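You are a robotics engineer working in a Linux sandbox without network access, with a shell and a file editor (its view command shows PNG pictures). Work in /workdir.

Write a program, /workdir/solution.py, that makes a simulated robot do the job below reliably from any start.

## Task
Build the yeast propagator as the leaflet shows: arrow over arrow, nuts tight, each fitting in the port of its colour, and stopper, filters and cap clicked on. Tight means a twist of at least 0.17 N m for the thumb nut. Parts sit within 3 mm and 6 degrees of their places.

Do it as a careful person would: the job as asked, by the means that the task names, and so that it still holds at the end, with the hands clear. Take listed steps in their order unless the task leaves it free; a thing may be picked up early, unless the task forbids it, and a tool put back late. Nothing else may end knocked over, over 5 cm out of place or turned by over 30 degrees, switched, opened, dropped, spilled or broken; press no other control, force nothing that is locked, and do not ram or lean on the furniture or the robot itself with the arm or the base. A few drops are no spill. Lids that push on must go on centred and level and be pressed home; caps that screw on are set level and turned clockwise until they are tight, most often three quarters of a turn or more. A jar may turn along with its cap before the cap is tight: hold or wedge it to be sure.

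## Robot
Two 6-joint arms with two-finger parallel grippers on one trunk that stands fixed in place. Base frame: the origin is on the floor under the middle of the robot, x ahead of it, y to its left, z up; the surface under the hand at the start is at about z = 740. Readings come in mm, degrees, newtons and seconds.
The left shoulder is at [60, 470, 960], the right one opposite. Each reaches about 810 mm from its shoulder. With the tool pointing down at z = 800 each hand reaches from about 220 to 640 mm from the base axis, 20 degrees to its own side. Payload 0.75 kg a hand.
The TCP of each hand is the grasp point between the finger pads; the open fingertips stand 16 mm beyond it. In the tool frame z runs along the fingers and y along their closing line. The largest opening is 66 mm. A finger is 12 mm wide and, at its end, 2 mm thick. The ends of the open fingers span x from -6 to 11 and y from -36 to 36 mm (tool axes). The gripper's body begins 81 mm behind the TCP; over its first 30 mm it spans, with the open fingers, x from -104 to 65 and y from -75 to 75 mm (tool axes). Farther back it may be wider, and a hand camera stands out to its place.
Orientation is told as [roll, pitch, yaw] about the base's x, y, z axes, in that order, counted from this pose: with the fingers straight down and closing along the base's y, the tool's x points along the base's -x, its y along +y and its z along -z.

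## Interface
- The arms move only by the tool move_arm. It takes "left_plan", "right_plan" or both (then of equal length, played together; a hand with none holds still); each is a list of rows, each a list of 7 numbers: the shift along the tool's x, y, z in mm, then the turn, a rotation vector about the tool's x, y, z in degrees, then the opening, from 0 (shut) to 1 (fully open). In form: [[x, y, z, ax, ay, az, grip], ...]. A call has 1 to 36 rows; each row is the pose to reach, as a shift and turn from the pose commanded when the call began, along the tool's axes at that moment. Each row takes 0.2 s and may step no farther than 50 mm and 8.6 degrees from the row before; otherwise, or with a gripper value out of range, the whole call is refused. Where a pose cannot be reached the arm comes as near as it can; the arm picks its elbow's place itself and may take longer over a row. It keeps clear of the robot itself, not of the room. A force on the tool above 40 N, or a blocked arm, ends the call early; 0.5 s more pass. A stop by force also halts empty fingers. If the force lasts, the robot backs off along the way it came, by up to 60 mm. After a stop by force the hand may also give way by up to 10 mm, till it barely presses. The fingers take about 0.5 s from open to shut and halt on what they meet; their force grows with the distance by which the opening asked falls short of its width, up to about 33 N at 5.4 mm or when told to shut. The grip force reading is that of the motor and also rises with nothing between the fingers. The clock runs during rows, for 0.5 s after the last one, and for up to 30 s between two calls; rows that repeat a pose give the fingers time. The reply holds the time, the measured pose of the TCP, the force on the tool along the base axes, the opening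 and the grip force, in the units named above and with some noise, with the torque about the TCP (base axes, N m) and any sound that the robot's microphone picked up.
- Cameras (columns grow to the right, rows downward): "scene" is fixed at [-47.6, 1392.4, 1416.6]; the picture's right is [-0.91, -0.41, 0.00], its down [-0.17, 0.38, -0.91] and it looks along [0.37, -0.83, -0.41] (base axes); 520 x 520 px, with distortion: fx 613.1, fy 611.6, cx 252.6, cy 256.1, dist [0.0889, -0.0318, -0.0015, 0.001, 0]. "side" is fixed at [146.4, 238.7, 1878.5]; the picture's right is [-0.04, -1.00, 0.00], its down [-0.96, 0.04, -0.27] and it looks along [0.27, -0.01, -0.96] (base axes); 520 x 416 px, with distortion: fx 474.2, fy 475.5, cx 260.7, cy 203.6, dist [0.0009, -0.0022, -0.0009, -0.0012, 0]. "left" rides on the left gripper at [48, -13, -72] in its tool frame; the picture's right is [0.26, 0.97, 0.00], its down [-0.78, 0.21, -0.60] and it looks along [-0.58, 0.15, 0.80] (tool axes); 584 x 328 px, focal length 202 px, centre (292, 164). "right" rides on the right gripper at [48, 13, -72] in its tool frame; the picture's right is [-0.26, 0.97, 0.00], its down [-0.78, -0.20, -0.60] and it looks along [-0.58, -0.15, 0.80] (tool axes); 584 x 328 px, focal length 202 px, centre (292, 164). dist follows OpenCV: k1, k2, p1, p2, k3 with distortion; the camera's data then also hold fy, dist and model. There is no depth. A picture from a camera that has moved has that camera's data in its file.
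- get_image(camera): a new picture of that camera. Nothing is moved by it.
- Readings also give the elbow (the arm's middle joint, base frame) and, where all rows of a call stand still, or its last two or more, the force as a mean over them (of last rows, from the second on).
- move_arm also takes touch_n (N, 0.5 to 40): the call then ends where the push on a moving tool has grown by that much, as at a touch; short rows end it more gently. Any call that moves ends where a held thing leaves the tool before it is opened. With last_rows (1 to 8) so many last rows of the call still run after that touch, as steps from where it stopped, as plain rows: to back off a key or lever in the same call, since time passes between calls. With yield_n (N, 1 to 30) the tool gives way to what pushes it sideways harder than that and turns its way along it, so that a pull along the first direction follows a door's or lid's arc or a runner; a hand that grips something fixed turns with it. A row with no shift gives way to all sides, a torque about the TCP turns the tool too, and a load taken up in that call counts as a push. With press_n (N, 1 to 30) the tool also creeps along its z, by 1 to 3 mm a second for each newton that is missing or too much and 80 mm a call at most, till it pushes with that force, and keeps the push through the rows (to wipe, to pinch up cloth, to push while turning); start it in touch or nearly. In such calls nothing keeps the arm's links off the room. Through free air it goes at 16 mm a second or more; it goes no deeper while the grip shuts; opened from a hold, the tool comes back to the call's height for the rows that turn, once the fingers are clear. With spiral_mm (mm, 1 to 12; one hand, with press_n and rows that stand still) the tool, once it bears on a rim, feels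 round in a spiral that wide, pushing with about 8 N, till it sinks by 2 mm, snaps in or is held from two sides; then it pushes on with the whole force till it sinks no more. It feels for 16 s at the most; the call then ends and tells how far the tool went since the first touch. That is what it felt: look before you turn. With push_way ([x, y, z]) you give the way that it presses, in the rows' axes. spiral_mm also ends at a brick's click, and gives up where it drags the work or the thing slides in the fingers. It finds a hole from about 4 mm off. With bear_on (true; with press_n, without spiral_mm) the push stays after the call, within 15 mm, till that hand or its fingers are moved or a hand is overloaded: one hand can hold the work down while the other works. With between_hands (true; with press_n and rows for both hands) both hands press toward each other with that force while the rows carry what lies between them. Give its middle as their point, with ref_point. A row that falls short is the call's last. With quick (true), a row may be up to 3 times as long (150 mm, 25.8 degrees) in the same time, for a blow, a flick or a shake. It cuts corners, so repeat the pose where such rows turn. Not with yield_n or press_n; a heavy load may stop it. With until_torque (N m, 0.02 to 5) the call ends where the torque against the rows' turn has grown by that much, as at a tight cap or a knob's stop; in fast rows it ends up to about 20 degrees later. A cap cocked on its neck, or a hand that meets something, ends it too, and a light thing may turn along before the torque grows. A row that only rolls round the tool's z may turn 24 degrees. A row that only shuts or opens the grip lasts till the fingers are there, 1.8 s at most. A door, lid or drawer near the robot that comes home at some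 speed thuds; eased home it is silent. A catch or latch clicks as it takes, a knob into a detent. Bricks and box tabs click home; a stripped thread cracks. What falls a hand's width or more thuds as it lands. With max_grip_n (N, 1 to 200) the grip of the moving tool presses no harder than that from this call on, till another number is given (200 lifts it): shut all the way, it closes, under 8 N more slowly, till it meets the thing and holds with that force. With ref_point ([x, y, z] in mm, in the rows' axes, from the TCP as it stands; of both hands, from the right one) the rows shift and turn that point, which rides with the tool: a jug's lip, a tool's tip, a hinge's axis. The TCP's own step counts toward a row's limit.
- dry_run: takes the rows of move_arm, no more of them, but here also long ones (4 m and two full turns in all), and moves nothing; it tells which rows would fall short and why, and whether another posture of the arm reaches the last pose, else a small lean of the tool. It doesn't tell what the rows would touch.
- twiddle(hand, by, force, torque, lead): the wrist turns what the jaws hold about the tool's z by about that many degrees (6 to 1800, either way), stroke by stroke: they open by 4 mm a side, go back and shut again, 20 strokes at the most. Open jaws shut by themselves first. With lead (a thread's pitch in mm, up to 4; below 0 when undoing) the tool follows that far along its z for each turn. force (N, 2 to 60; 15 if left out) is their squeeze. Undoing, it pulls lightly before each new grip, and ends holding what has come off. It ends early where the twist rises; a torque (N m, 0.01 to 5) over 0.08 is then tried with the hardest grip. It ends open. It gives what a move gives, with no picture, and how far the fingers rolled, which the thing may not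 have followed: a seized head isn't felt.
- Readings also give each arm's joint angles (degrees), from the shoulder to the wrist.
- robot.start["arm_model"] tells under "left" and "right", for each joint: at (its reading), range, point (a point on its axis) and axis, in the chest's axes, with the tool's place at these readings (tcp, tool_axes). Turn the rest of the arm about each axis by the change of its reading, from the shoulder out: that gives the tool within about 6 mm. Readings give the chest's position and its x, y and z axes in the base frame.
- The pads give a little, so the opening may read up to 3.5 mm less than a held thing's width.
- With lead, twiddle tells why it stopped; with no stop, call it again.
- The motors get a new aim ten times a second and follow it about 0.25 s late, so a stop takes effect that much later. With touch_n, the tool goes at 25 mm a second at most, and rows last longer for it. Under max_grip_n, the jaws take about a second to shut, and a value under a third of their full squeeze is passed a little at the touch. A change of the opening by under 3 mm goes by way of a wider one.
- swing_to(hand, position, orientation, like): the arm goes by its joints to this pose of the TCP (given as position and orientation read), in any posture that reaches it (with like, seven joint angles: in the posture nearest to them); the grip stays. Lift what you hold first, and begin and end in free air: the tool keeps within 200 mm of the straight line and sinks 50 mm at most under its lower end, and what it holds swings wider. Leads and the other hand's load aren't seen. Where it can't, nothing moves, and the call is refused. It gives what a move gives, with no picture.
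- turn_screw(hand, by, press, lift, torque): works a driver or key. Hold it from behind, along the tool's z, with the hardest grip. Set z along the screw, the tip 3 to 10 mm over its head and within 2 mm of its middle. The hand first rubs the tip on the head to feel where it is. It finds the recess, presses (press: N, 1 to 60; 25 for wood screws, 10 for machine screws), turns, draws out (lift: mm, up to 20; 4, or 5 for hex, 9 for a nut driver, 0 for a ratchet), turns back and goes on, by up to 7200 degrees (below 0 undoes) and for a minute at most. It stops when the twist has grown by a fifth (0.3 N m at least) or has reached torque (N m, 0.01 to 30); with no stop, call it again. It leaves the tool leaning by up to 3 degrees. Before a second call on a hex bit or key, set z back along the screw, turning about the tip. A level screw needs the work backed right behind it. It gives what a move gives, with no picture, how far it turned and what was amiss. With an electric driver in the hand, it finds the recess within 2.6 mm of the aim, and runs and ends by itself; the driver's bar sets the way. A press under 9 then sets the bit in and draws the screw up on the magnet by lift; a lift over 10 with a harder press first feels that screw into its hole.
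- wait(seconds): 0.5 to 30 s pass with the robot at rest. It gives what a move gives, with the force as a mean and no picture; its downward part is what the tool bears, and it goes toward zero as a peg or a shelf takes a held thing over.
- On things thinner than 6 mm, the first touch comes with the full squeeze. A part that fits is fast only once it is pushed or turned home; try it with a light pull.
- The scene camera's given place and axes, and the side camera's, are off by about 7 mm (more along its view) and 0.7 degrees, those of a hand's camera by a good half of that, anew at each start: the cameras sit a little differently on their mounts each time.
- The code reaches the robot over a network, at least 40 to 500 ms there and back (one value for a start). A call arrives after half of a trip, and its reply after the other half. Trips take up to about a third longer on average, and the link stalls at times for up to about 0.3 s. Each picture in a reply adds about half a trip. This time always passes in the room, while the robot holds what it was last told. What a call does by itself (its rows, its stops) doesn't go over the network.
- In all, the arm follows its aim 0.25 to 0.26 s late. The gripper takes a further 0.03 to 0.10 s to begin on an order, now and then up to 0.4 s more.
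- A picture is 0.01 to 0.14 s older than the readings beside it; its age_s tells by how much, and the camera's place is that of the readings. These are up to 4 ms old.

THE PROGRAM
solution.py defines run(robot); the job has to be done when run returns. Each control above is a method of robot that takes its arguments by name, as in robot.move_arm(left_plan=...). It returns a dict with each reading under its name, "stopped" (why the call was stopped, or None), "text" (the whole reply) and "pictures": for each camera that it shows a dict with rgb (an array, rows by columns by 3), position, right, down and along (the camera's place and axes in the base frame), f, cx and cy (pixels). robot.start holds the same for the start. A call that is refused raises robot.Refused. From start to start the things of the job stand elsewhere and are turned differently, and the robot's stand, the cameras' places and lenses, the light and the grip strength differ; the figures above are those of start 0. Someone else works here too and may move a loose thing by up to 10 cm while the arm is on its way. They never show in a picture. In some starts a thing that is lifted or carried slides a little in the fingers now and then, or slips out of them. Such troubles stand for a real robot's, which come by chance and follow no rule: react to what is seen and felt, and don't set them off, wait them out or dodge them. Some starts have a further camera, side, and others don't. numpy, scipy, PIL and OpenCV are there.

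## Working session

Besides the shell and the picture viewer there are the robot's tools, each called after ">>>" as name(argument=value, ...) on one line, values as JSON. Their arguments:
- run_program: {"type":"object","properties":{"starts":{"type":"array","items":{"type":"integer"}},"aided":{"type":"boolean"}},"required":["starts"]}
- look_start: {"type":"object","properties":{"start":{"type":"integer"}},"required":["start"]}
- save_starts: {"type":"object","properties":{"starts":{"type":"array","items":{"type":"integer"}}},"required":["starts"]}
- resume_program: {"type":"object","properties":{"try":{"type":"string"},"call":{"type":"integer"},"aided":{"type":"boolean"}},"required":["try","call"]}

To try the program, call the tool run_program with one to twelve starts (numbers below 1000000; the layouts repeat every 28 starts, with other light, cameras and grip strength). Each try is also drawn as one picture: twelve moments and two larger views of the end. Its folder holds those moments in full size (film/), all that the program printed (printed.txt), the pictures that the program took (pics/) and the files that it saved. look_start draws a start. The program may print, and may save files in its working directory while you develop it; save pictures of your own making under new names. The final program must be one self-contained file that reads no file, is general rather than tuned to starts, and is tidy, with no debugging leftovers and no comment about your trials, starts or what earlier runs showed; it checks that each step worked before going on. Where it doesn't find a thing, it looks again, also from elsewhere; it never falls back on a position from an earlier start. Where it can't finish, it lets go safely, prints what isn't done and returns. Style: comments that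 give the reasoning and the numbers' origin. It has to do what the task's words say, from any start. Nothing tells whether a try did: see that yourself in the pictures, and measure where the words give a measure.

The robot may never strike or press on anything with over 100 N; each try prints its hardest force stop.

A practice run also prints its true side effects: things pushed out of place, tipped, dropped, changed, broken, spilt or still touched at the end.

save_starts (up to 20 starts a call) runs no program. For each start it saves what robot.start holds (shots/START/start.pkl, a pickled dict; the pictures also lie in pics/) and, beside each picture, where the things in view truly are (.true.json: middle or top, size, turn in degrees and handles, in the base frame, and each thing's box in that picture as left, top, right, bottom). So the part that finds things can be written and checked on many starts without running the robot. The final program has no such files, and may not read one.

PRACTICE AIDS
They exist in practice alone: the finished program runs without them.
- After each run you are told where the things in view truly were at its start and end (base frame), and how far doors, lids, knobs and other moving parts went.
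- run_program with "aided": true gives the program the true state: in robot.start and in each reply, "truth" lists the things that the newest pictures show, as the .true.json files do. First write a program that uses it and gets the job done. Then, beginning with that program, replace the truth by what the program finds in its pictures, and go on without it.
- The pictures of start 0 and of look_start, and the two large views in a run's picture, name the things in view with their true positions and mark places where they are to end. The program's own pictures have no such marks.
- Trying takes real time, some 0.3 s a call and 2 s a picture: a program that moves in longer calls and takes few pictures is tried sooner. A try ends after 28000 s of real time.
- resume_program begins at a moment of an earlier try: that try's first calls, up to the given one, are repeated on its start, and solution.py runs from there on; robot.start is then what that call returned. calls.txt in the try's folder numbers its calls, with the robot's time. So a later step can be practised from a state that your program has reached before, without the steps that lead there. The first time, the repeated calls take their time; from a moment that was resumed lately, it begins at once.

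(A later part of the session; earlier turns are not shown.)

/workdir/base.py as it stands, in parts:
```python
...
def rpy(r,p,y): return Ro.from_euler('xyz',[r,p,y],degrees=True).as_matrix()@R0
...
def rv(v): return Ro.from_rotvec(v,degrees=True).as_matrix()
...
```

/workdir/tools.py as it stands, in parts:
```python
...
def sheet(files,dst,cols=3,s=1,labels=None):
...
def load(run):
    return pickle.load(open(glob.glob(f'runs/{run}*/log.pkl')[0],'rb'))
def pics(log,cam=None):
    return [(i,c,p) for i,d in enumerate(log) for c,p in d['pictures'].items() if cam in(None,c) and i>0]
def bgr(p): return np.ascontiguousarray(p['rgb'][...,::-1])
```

View /workdir/v/a.png

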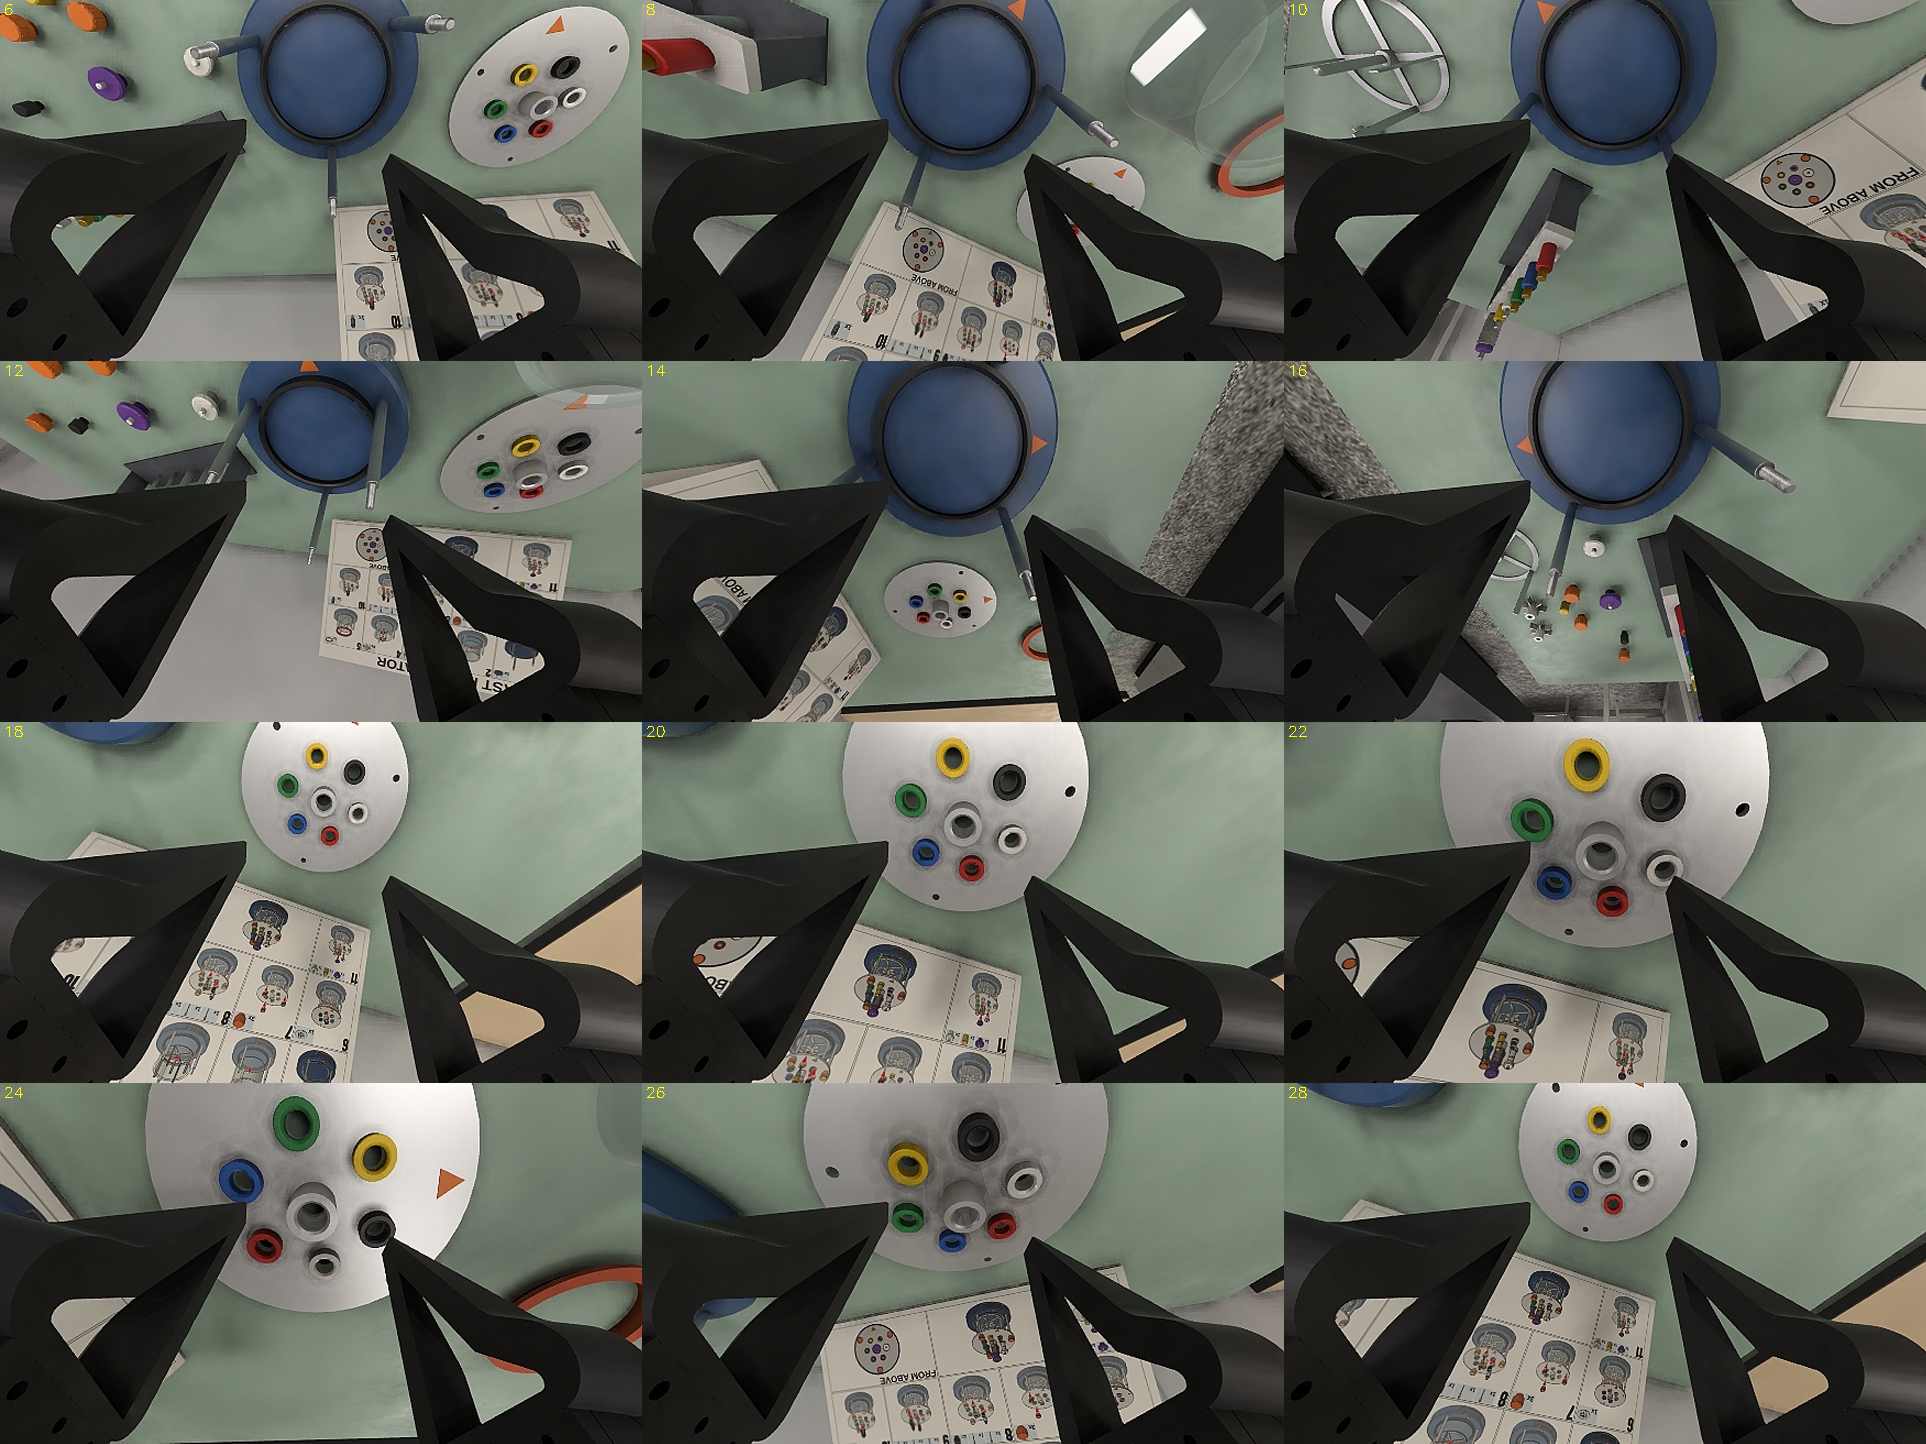

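View /workdir/v/b.png

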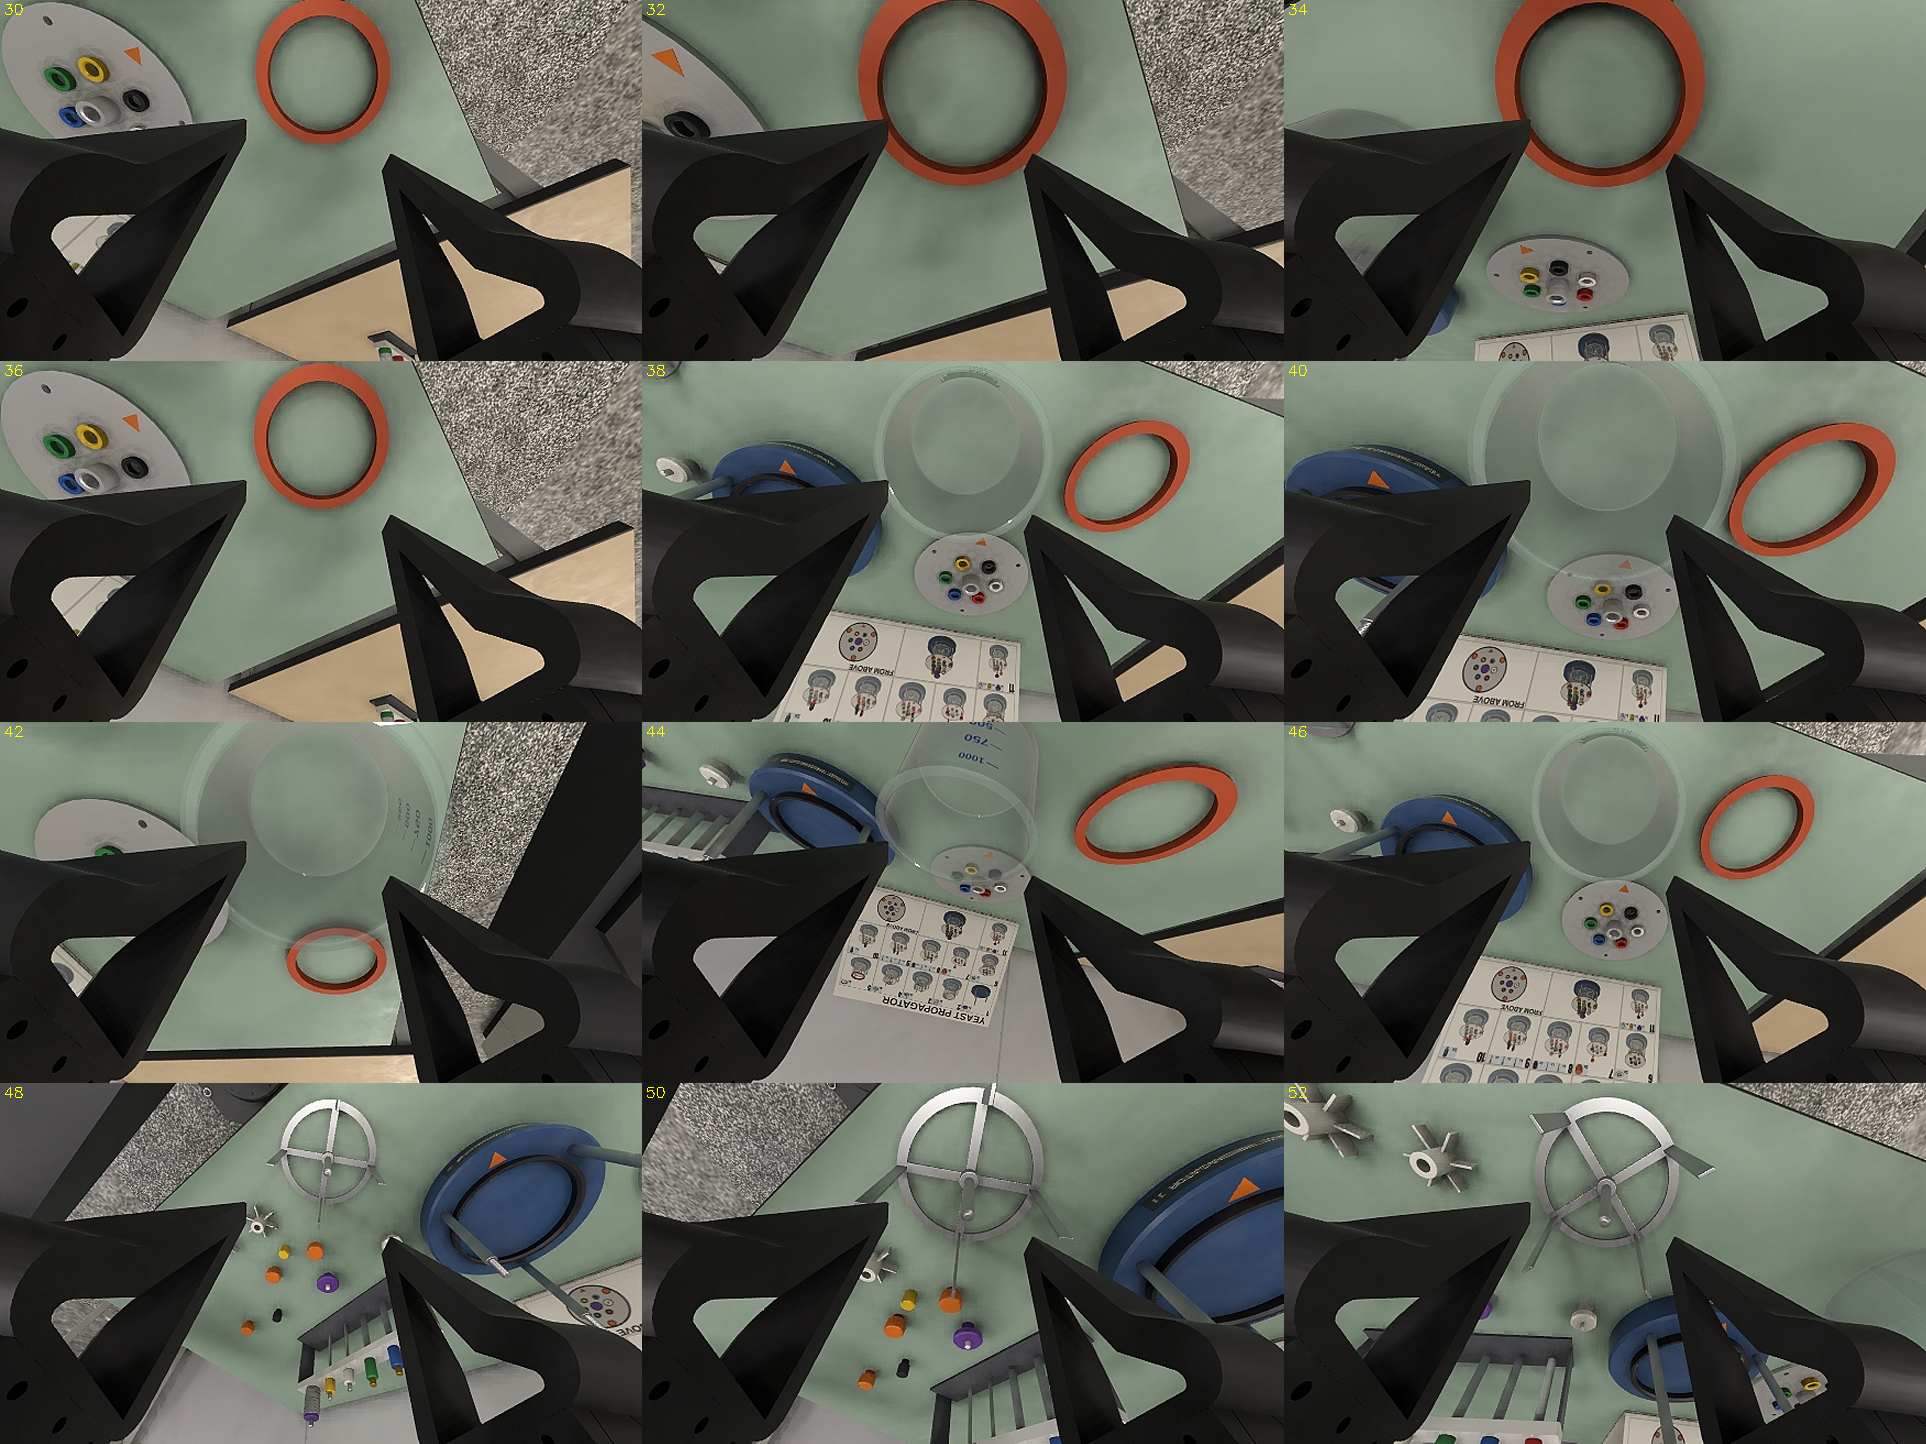

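View /workdir/v/c.png

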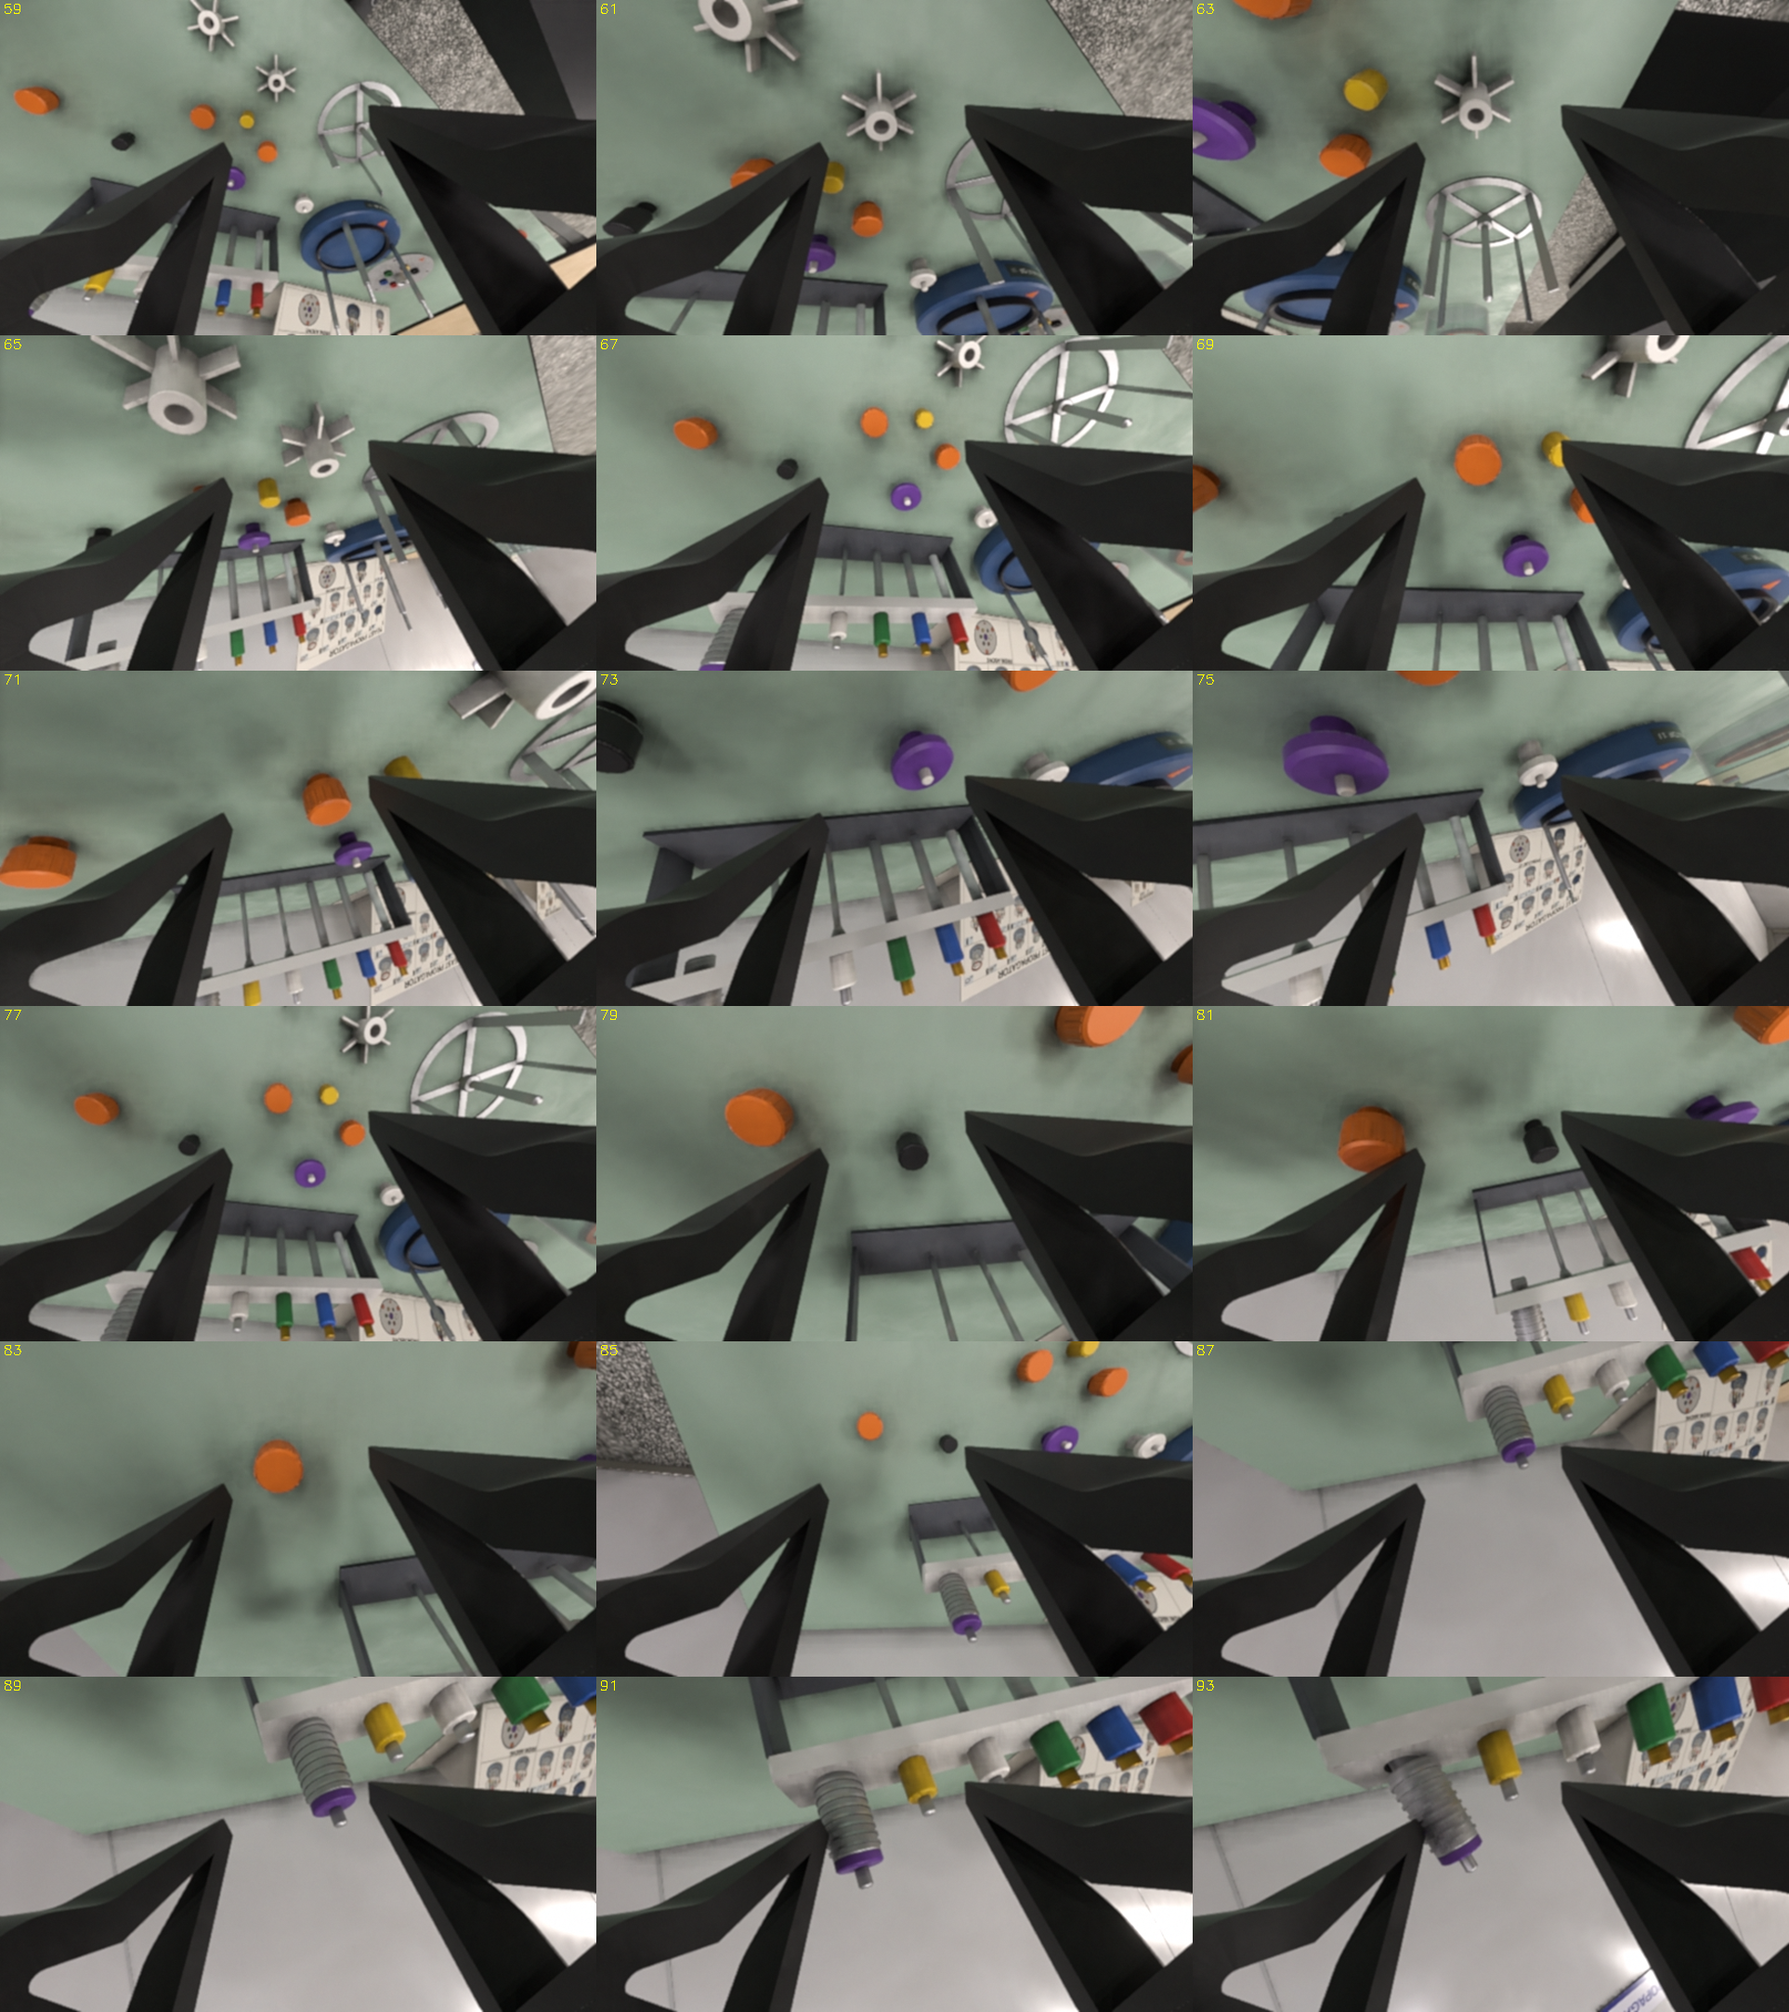

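```bash
cd /workdir; cat > ef.py <<'E'
from base import *
from tools import *
from scipy.optimize import least_squares
from scipy.ndimage import map_coordinates
np.set_printoptions(precision=2,suppress=True,linewidth=200)
def cam(p):
    M=np.array([p['right'],p['down'],p['along']]); U,_,V=np.linalg.svd(M)
    return np.array(p['position'],float),U@V
def proj(C,M,X,f=201.5,c=(291.5,163.5)):
    Y=(X-C)@M.T; return Y[...,:2]/np.maximum(Y[...,2:],1e-3)*f+c
def back(C,M,uv,z):
    d=np.array([(uv[0]-291.5)/201.5,(uv[1]-163.5)/201.5,1])@M; return C+d*(z-C[2])/d[2]
def circ(c,r,a): return np.array(c)+r*np.stack([np.cos(a),np.sin(a),0*a],-1)
def draw(im,pts,s,col=(0,255,255)):
    for u in pts:
        if abs(u).max()<3000: cv2.circle(im,tuple(np.round(((u+0.5)*s-0.5)*16).astype(int)),12,col,-1,cv2.LINE_AA,4)
def big(p,s): return cv2.resize(bgr(p),None,fx=s,fy=s,interpolation=cv2.INTER_CUBIC)
def rect(p,C,M,c,z,half,res=4):
    g=(np.arange(int(2*half*res))+.5)/res-half
    X=np.stack([c[0]-g[:,None]+0*g[None],c[1]-g[None]+0*g[:,None],z+0*g[None]+0*g[:,None]],-1)
    uv=proj(C,M,X).astype(np.float32); return cv2.remap(bgr(p),uv[...,0],uv[...,1],cv2.INTER_CUBIC)
E
python3 -c "
from ef import *
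L=load('005')
ims=[]
for i,box in [(24,(130,0,450,220)),(26,(140,0,460,220)),(16,(180,0,500,220)),(12,(180,0,500,220))]:
    p=L[i]['pictures']['left']; C,M=cam(p); im=big(p,3); a=np.linspace(0,6.28,60)
    draw(im,proj(C,M,circ([559,513,746],96,a)),3); draw(im,proj(C,M,circ([559,513,768],13,a[::4])),3);draw(im,proj(C,M,circ([506,259,740],100,a)),3)
    ims.append(im[box[1]*3:box[3]*3,box[0]*3:box[2]*3])
sheet(ims,'v/a.png',2)
"
```

```text
(no output)
```

View /workdir/v/a.png

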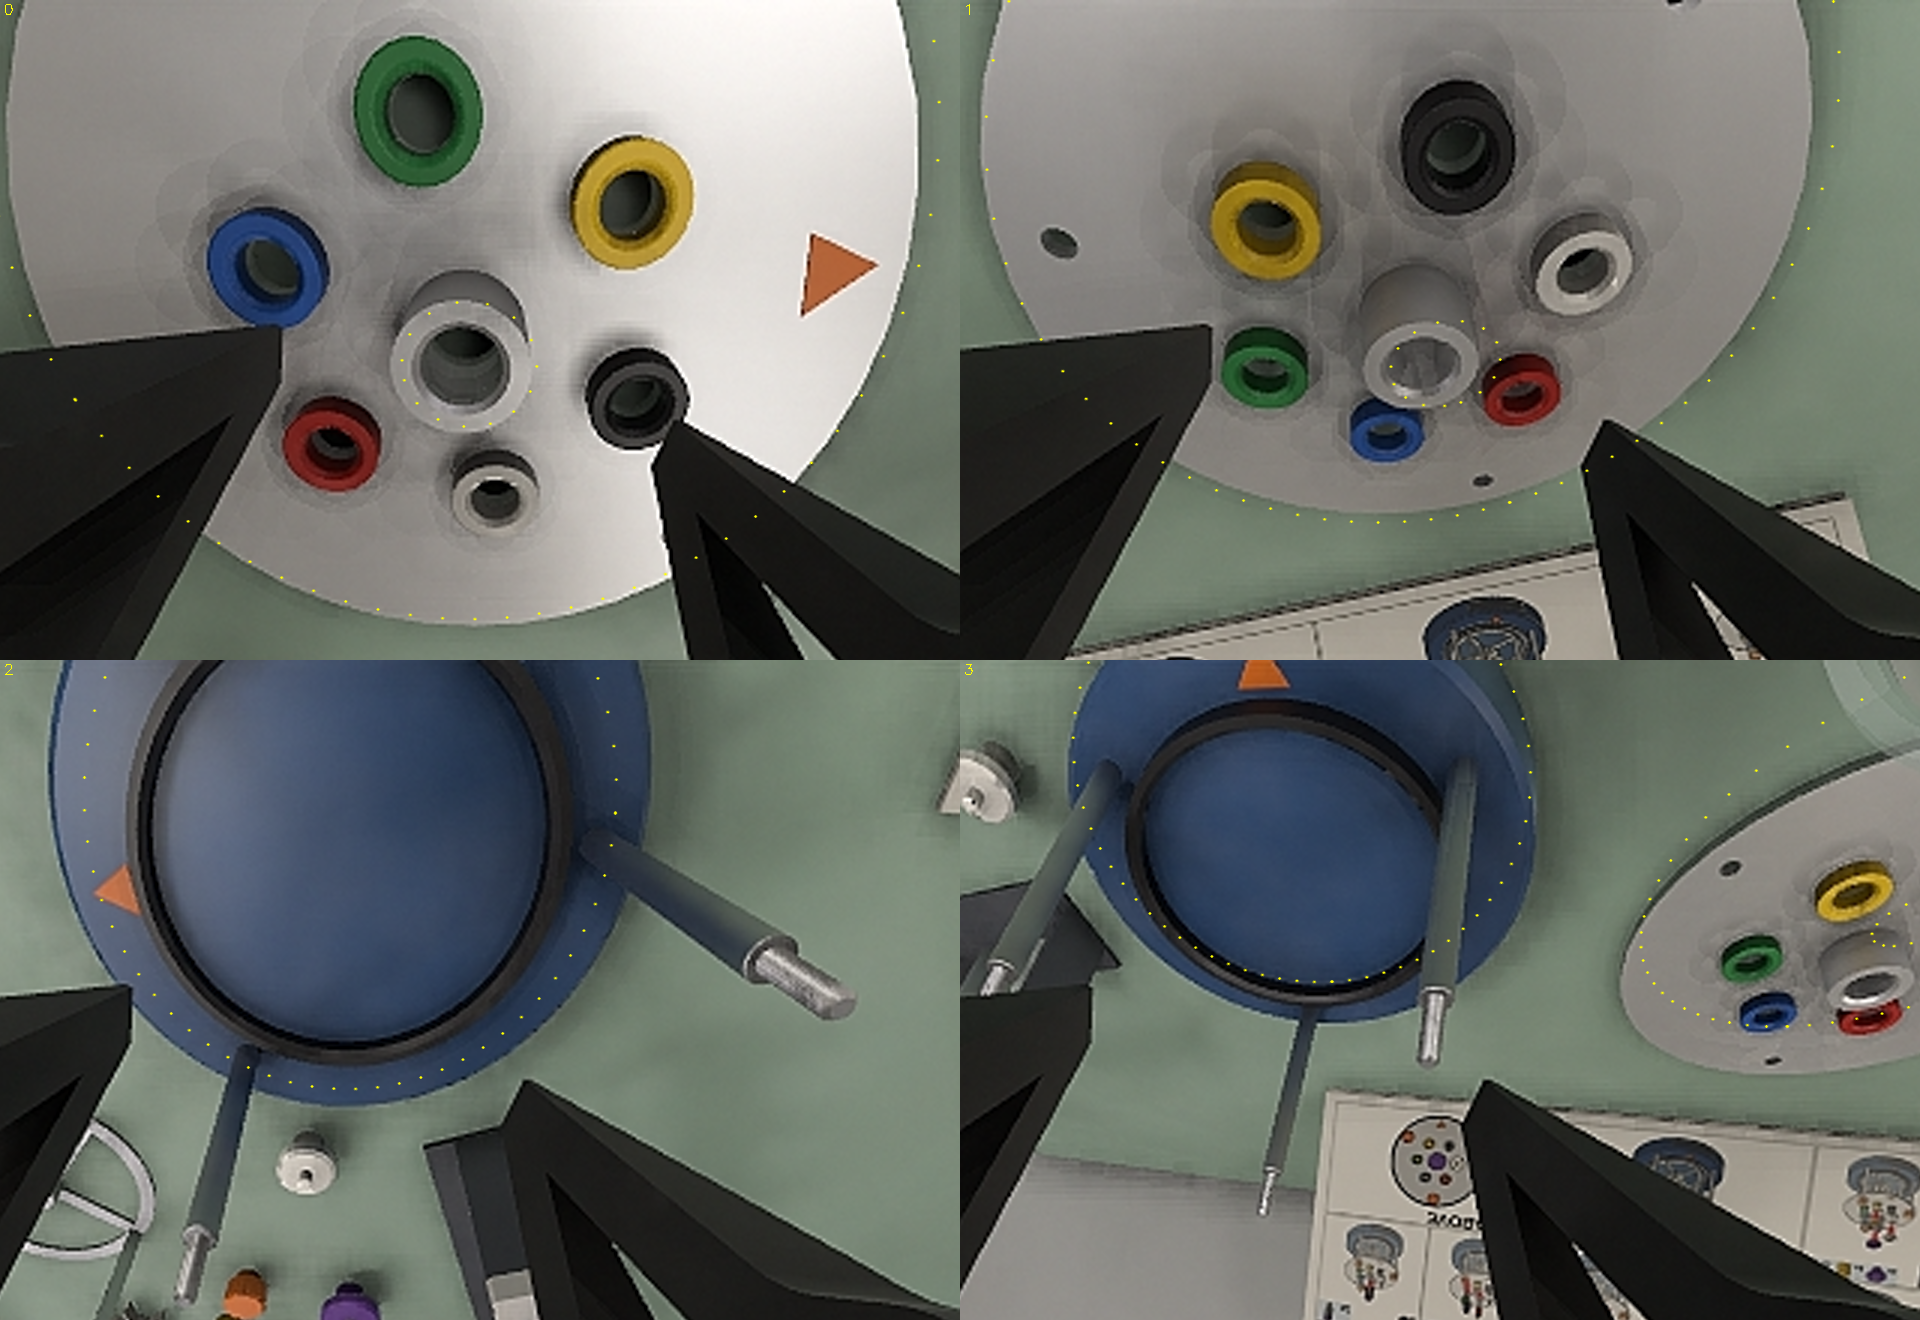

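```bash
cd /workdir; cat > blobs0.py <<'E'
from ef import *
def blobs(p):
    hsv=cv2.cvtColor(cv2.GaussianBlur(p['rgb'],(0,0),0.7),cv2.COLOR_RGB2HSV_FULL).astype(float); H=hsv[...,0]*360/256; S=hsv[...,1]/255; V=hsv[...,2]
    cl={'red':((H<8)|(H>345))&(S>.55),'orange':(H>10)&(H<32)&(S>.6),'yellow':(H>38)&(H<58)&(S>.6),'green':(H>110)&(H<160)&(S>.5),'blue':(H>205)&(H<230)&(S>.65),'purple':(H>255)&(H<290)&(S>.4)}
    out=[]
    for k,m in cl.items():
        m=(m&(V>35)).astype(np.uint8)
        for c in cv2.findContours(m,cv2.RETR_EXTERNAL,cv2.CHAIN_APPROX_NONE)[0]:
            c=cv2.convexHull(c); mo=cv2.moments(c); x,y,w,h=cv2.boundingRect(c)
            if mo['m00']>25 and x>0 and y>0 and x+w<584 and y+h<328: out.append((k,np.array([mo['m10'],mo['m01']])/mo['m00'],mo['m00']))
    return out
if __name__=='__main__':
    L=load('005')
    pl=np.array([559,513,0.]); 
    lm=[]
    for k,a in [('red',30),('blue',-30),('green',-90),('yellow',-150)]:
        lm.append((k,pl+[44*np.cos(np.radians(a+5)),44*np.sin(np.radians(a+5)),750]))
    lm+=[('orange',np.array(x,float)) for x in [(559-82,513-7,746),(506-85,259,770),(422,12,754),(422,-76,754),(501,-220,754)]]
    lm+=[('purple',np.array([490,-10,755.])),('yellow',np.array([400,-32,750.])),('red',np.array([573,93,862.])),('blue',np.array([584,48,862.])),('green',np.array([594,3,862.]))]
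    for h in('left','right'):
        P=[(i,p,blobs(p)) for i,c,p in pics(L,h) if i<79]
        x=np.zeros(6+3*len(lm))
        def cams(x,i,p):
            C,M=cam(p); o=L[i]['last']; T=np.array(o[h+'_position']); R=rpy(*o[h+'_orientation']); D=R@rv(x[:3])@R.T
            return T+D@(C-T)+R@x[3:6],M@D.T
        for gate in(25,15,8,6):
            obs=[]
            for i,p,B in P:
                C,M=cams(x,i,p)
                for j,(k,X) in enumerate(lm):
                    X=X+x[6+3*j:9+3*j]
                    if (X-C)@M[2]<20: continue
                    u=proj(C,M,X); c=[(np.linalg.norm(b[1]-u),b[1]) for b in B if b[0]==k and b[2]<3000]
                    if c and min(c,key=lambda t:t[0])[0]<gate: obs.append((i,p,j,min(c,key=lambda t:t[0])[1]))
            sg=np.concatenate([[5]*3,[8]*3]+[[3,3,3] if j<6 else [.5,.5,3] if j not in(9,10) else [30,30,5] for j in range(len(lm))])
            def res(x):
                cs={i:cams(x,i,p) for i,p,B in P}
                return np.concatenate([proj(*cs[i],lm[j][1]+x[6+3*j:9+3*j])-u for i,p,j,u in obs]+[x/sg])
            r=least_squares(res,x,loss='soft_l1'); x=r.x
            print(h,gate,len(obs),x[:6],np.median(abs(r.fun[:2*len(obs)])),r.fun[:2*len(obs)].std())
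        for j,(k,X) in enumerate(lm): print(k,X+x[6+3*j:9+3*j])
E
python3 blobs0.py
```

```text
left 25 105 [ 2.29 -0.6  -5.38  4.88  4.42 -1.95] 1.5034122477125926 4.538725724842741
left 15 115 [ 2.11 -0.42 -5.89  3.76  4.41 -1.29] 1.5949981702340352 3.1025609632777607
left 8 107 [ 2.15 -0.49 -5.89  3.8   4.44 -2.06] 1.443214137475053 2.7427293537391773
left 6 96 [ 2.24 -0.54 -5.99  4.33  5.29 -2.04] 1.1584755330815995 2.3639467384998123
red [591.99 540.81 750.62]
blue [596.85 496.32 749.79]
green [560.12 470.8  750.98]
yellow [521.53 490.79 753.15]
orange [477.21 505.8  747.34]
orange [427.31 265.24 774.5 ]
orange [426.66  12.41 748.18]
orange [423.52 -75.81 751.19]
orange [ 501.02 -219.97  751.65]
purple [492.74   3.24 756.58]
yellow [407.71 -23.53 746.34]
red [573.09  92.99 858.16]
blue [584.12  47.96 857.64]
green [594.12   2.97 857.88]
right 25 37 [-5.96  2.08  4.14 -8.55  0.82  1.08] 1.1616169780248526 7.466375181603508
right 15 33 [-6.65  1.04  4.03 -4.56  0.74 -3.51] 0.7033853383189239 3.2100444117177935
right 8 30 [-7.1   0.55  4.05 -4.23  0.69 -2.92] 0.5610949435294614 2.144928851253344
right 6 27 [-7.46  0.06  4.23 -4.66  1.03 -1.09] 0.6119178060818626 1.5206263717990338
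red [595.04 538.24 750.  ]
blue [598.88 494.4  750.  ]
green [562.83 469.17 750.  ]
yellow [522.96 487.76 750.  ]
orange [477. 506. 746.]
orange [421. 259. 770.]
orange [422.12  11.77 753.69]
orange [424.39 -78.34 757.19]
orange [ 501.12 -219.9   795.9 ]
purple [486.5   -5.24 755.35]
yellow [400.46 -36.54 750.87]
red [573.06  92.86 858.83]
blue [583.87  48.18 859.46]
green [593.88   3.2  860.46]
```

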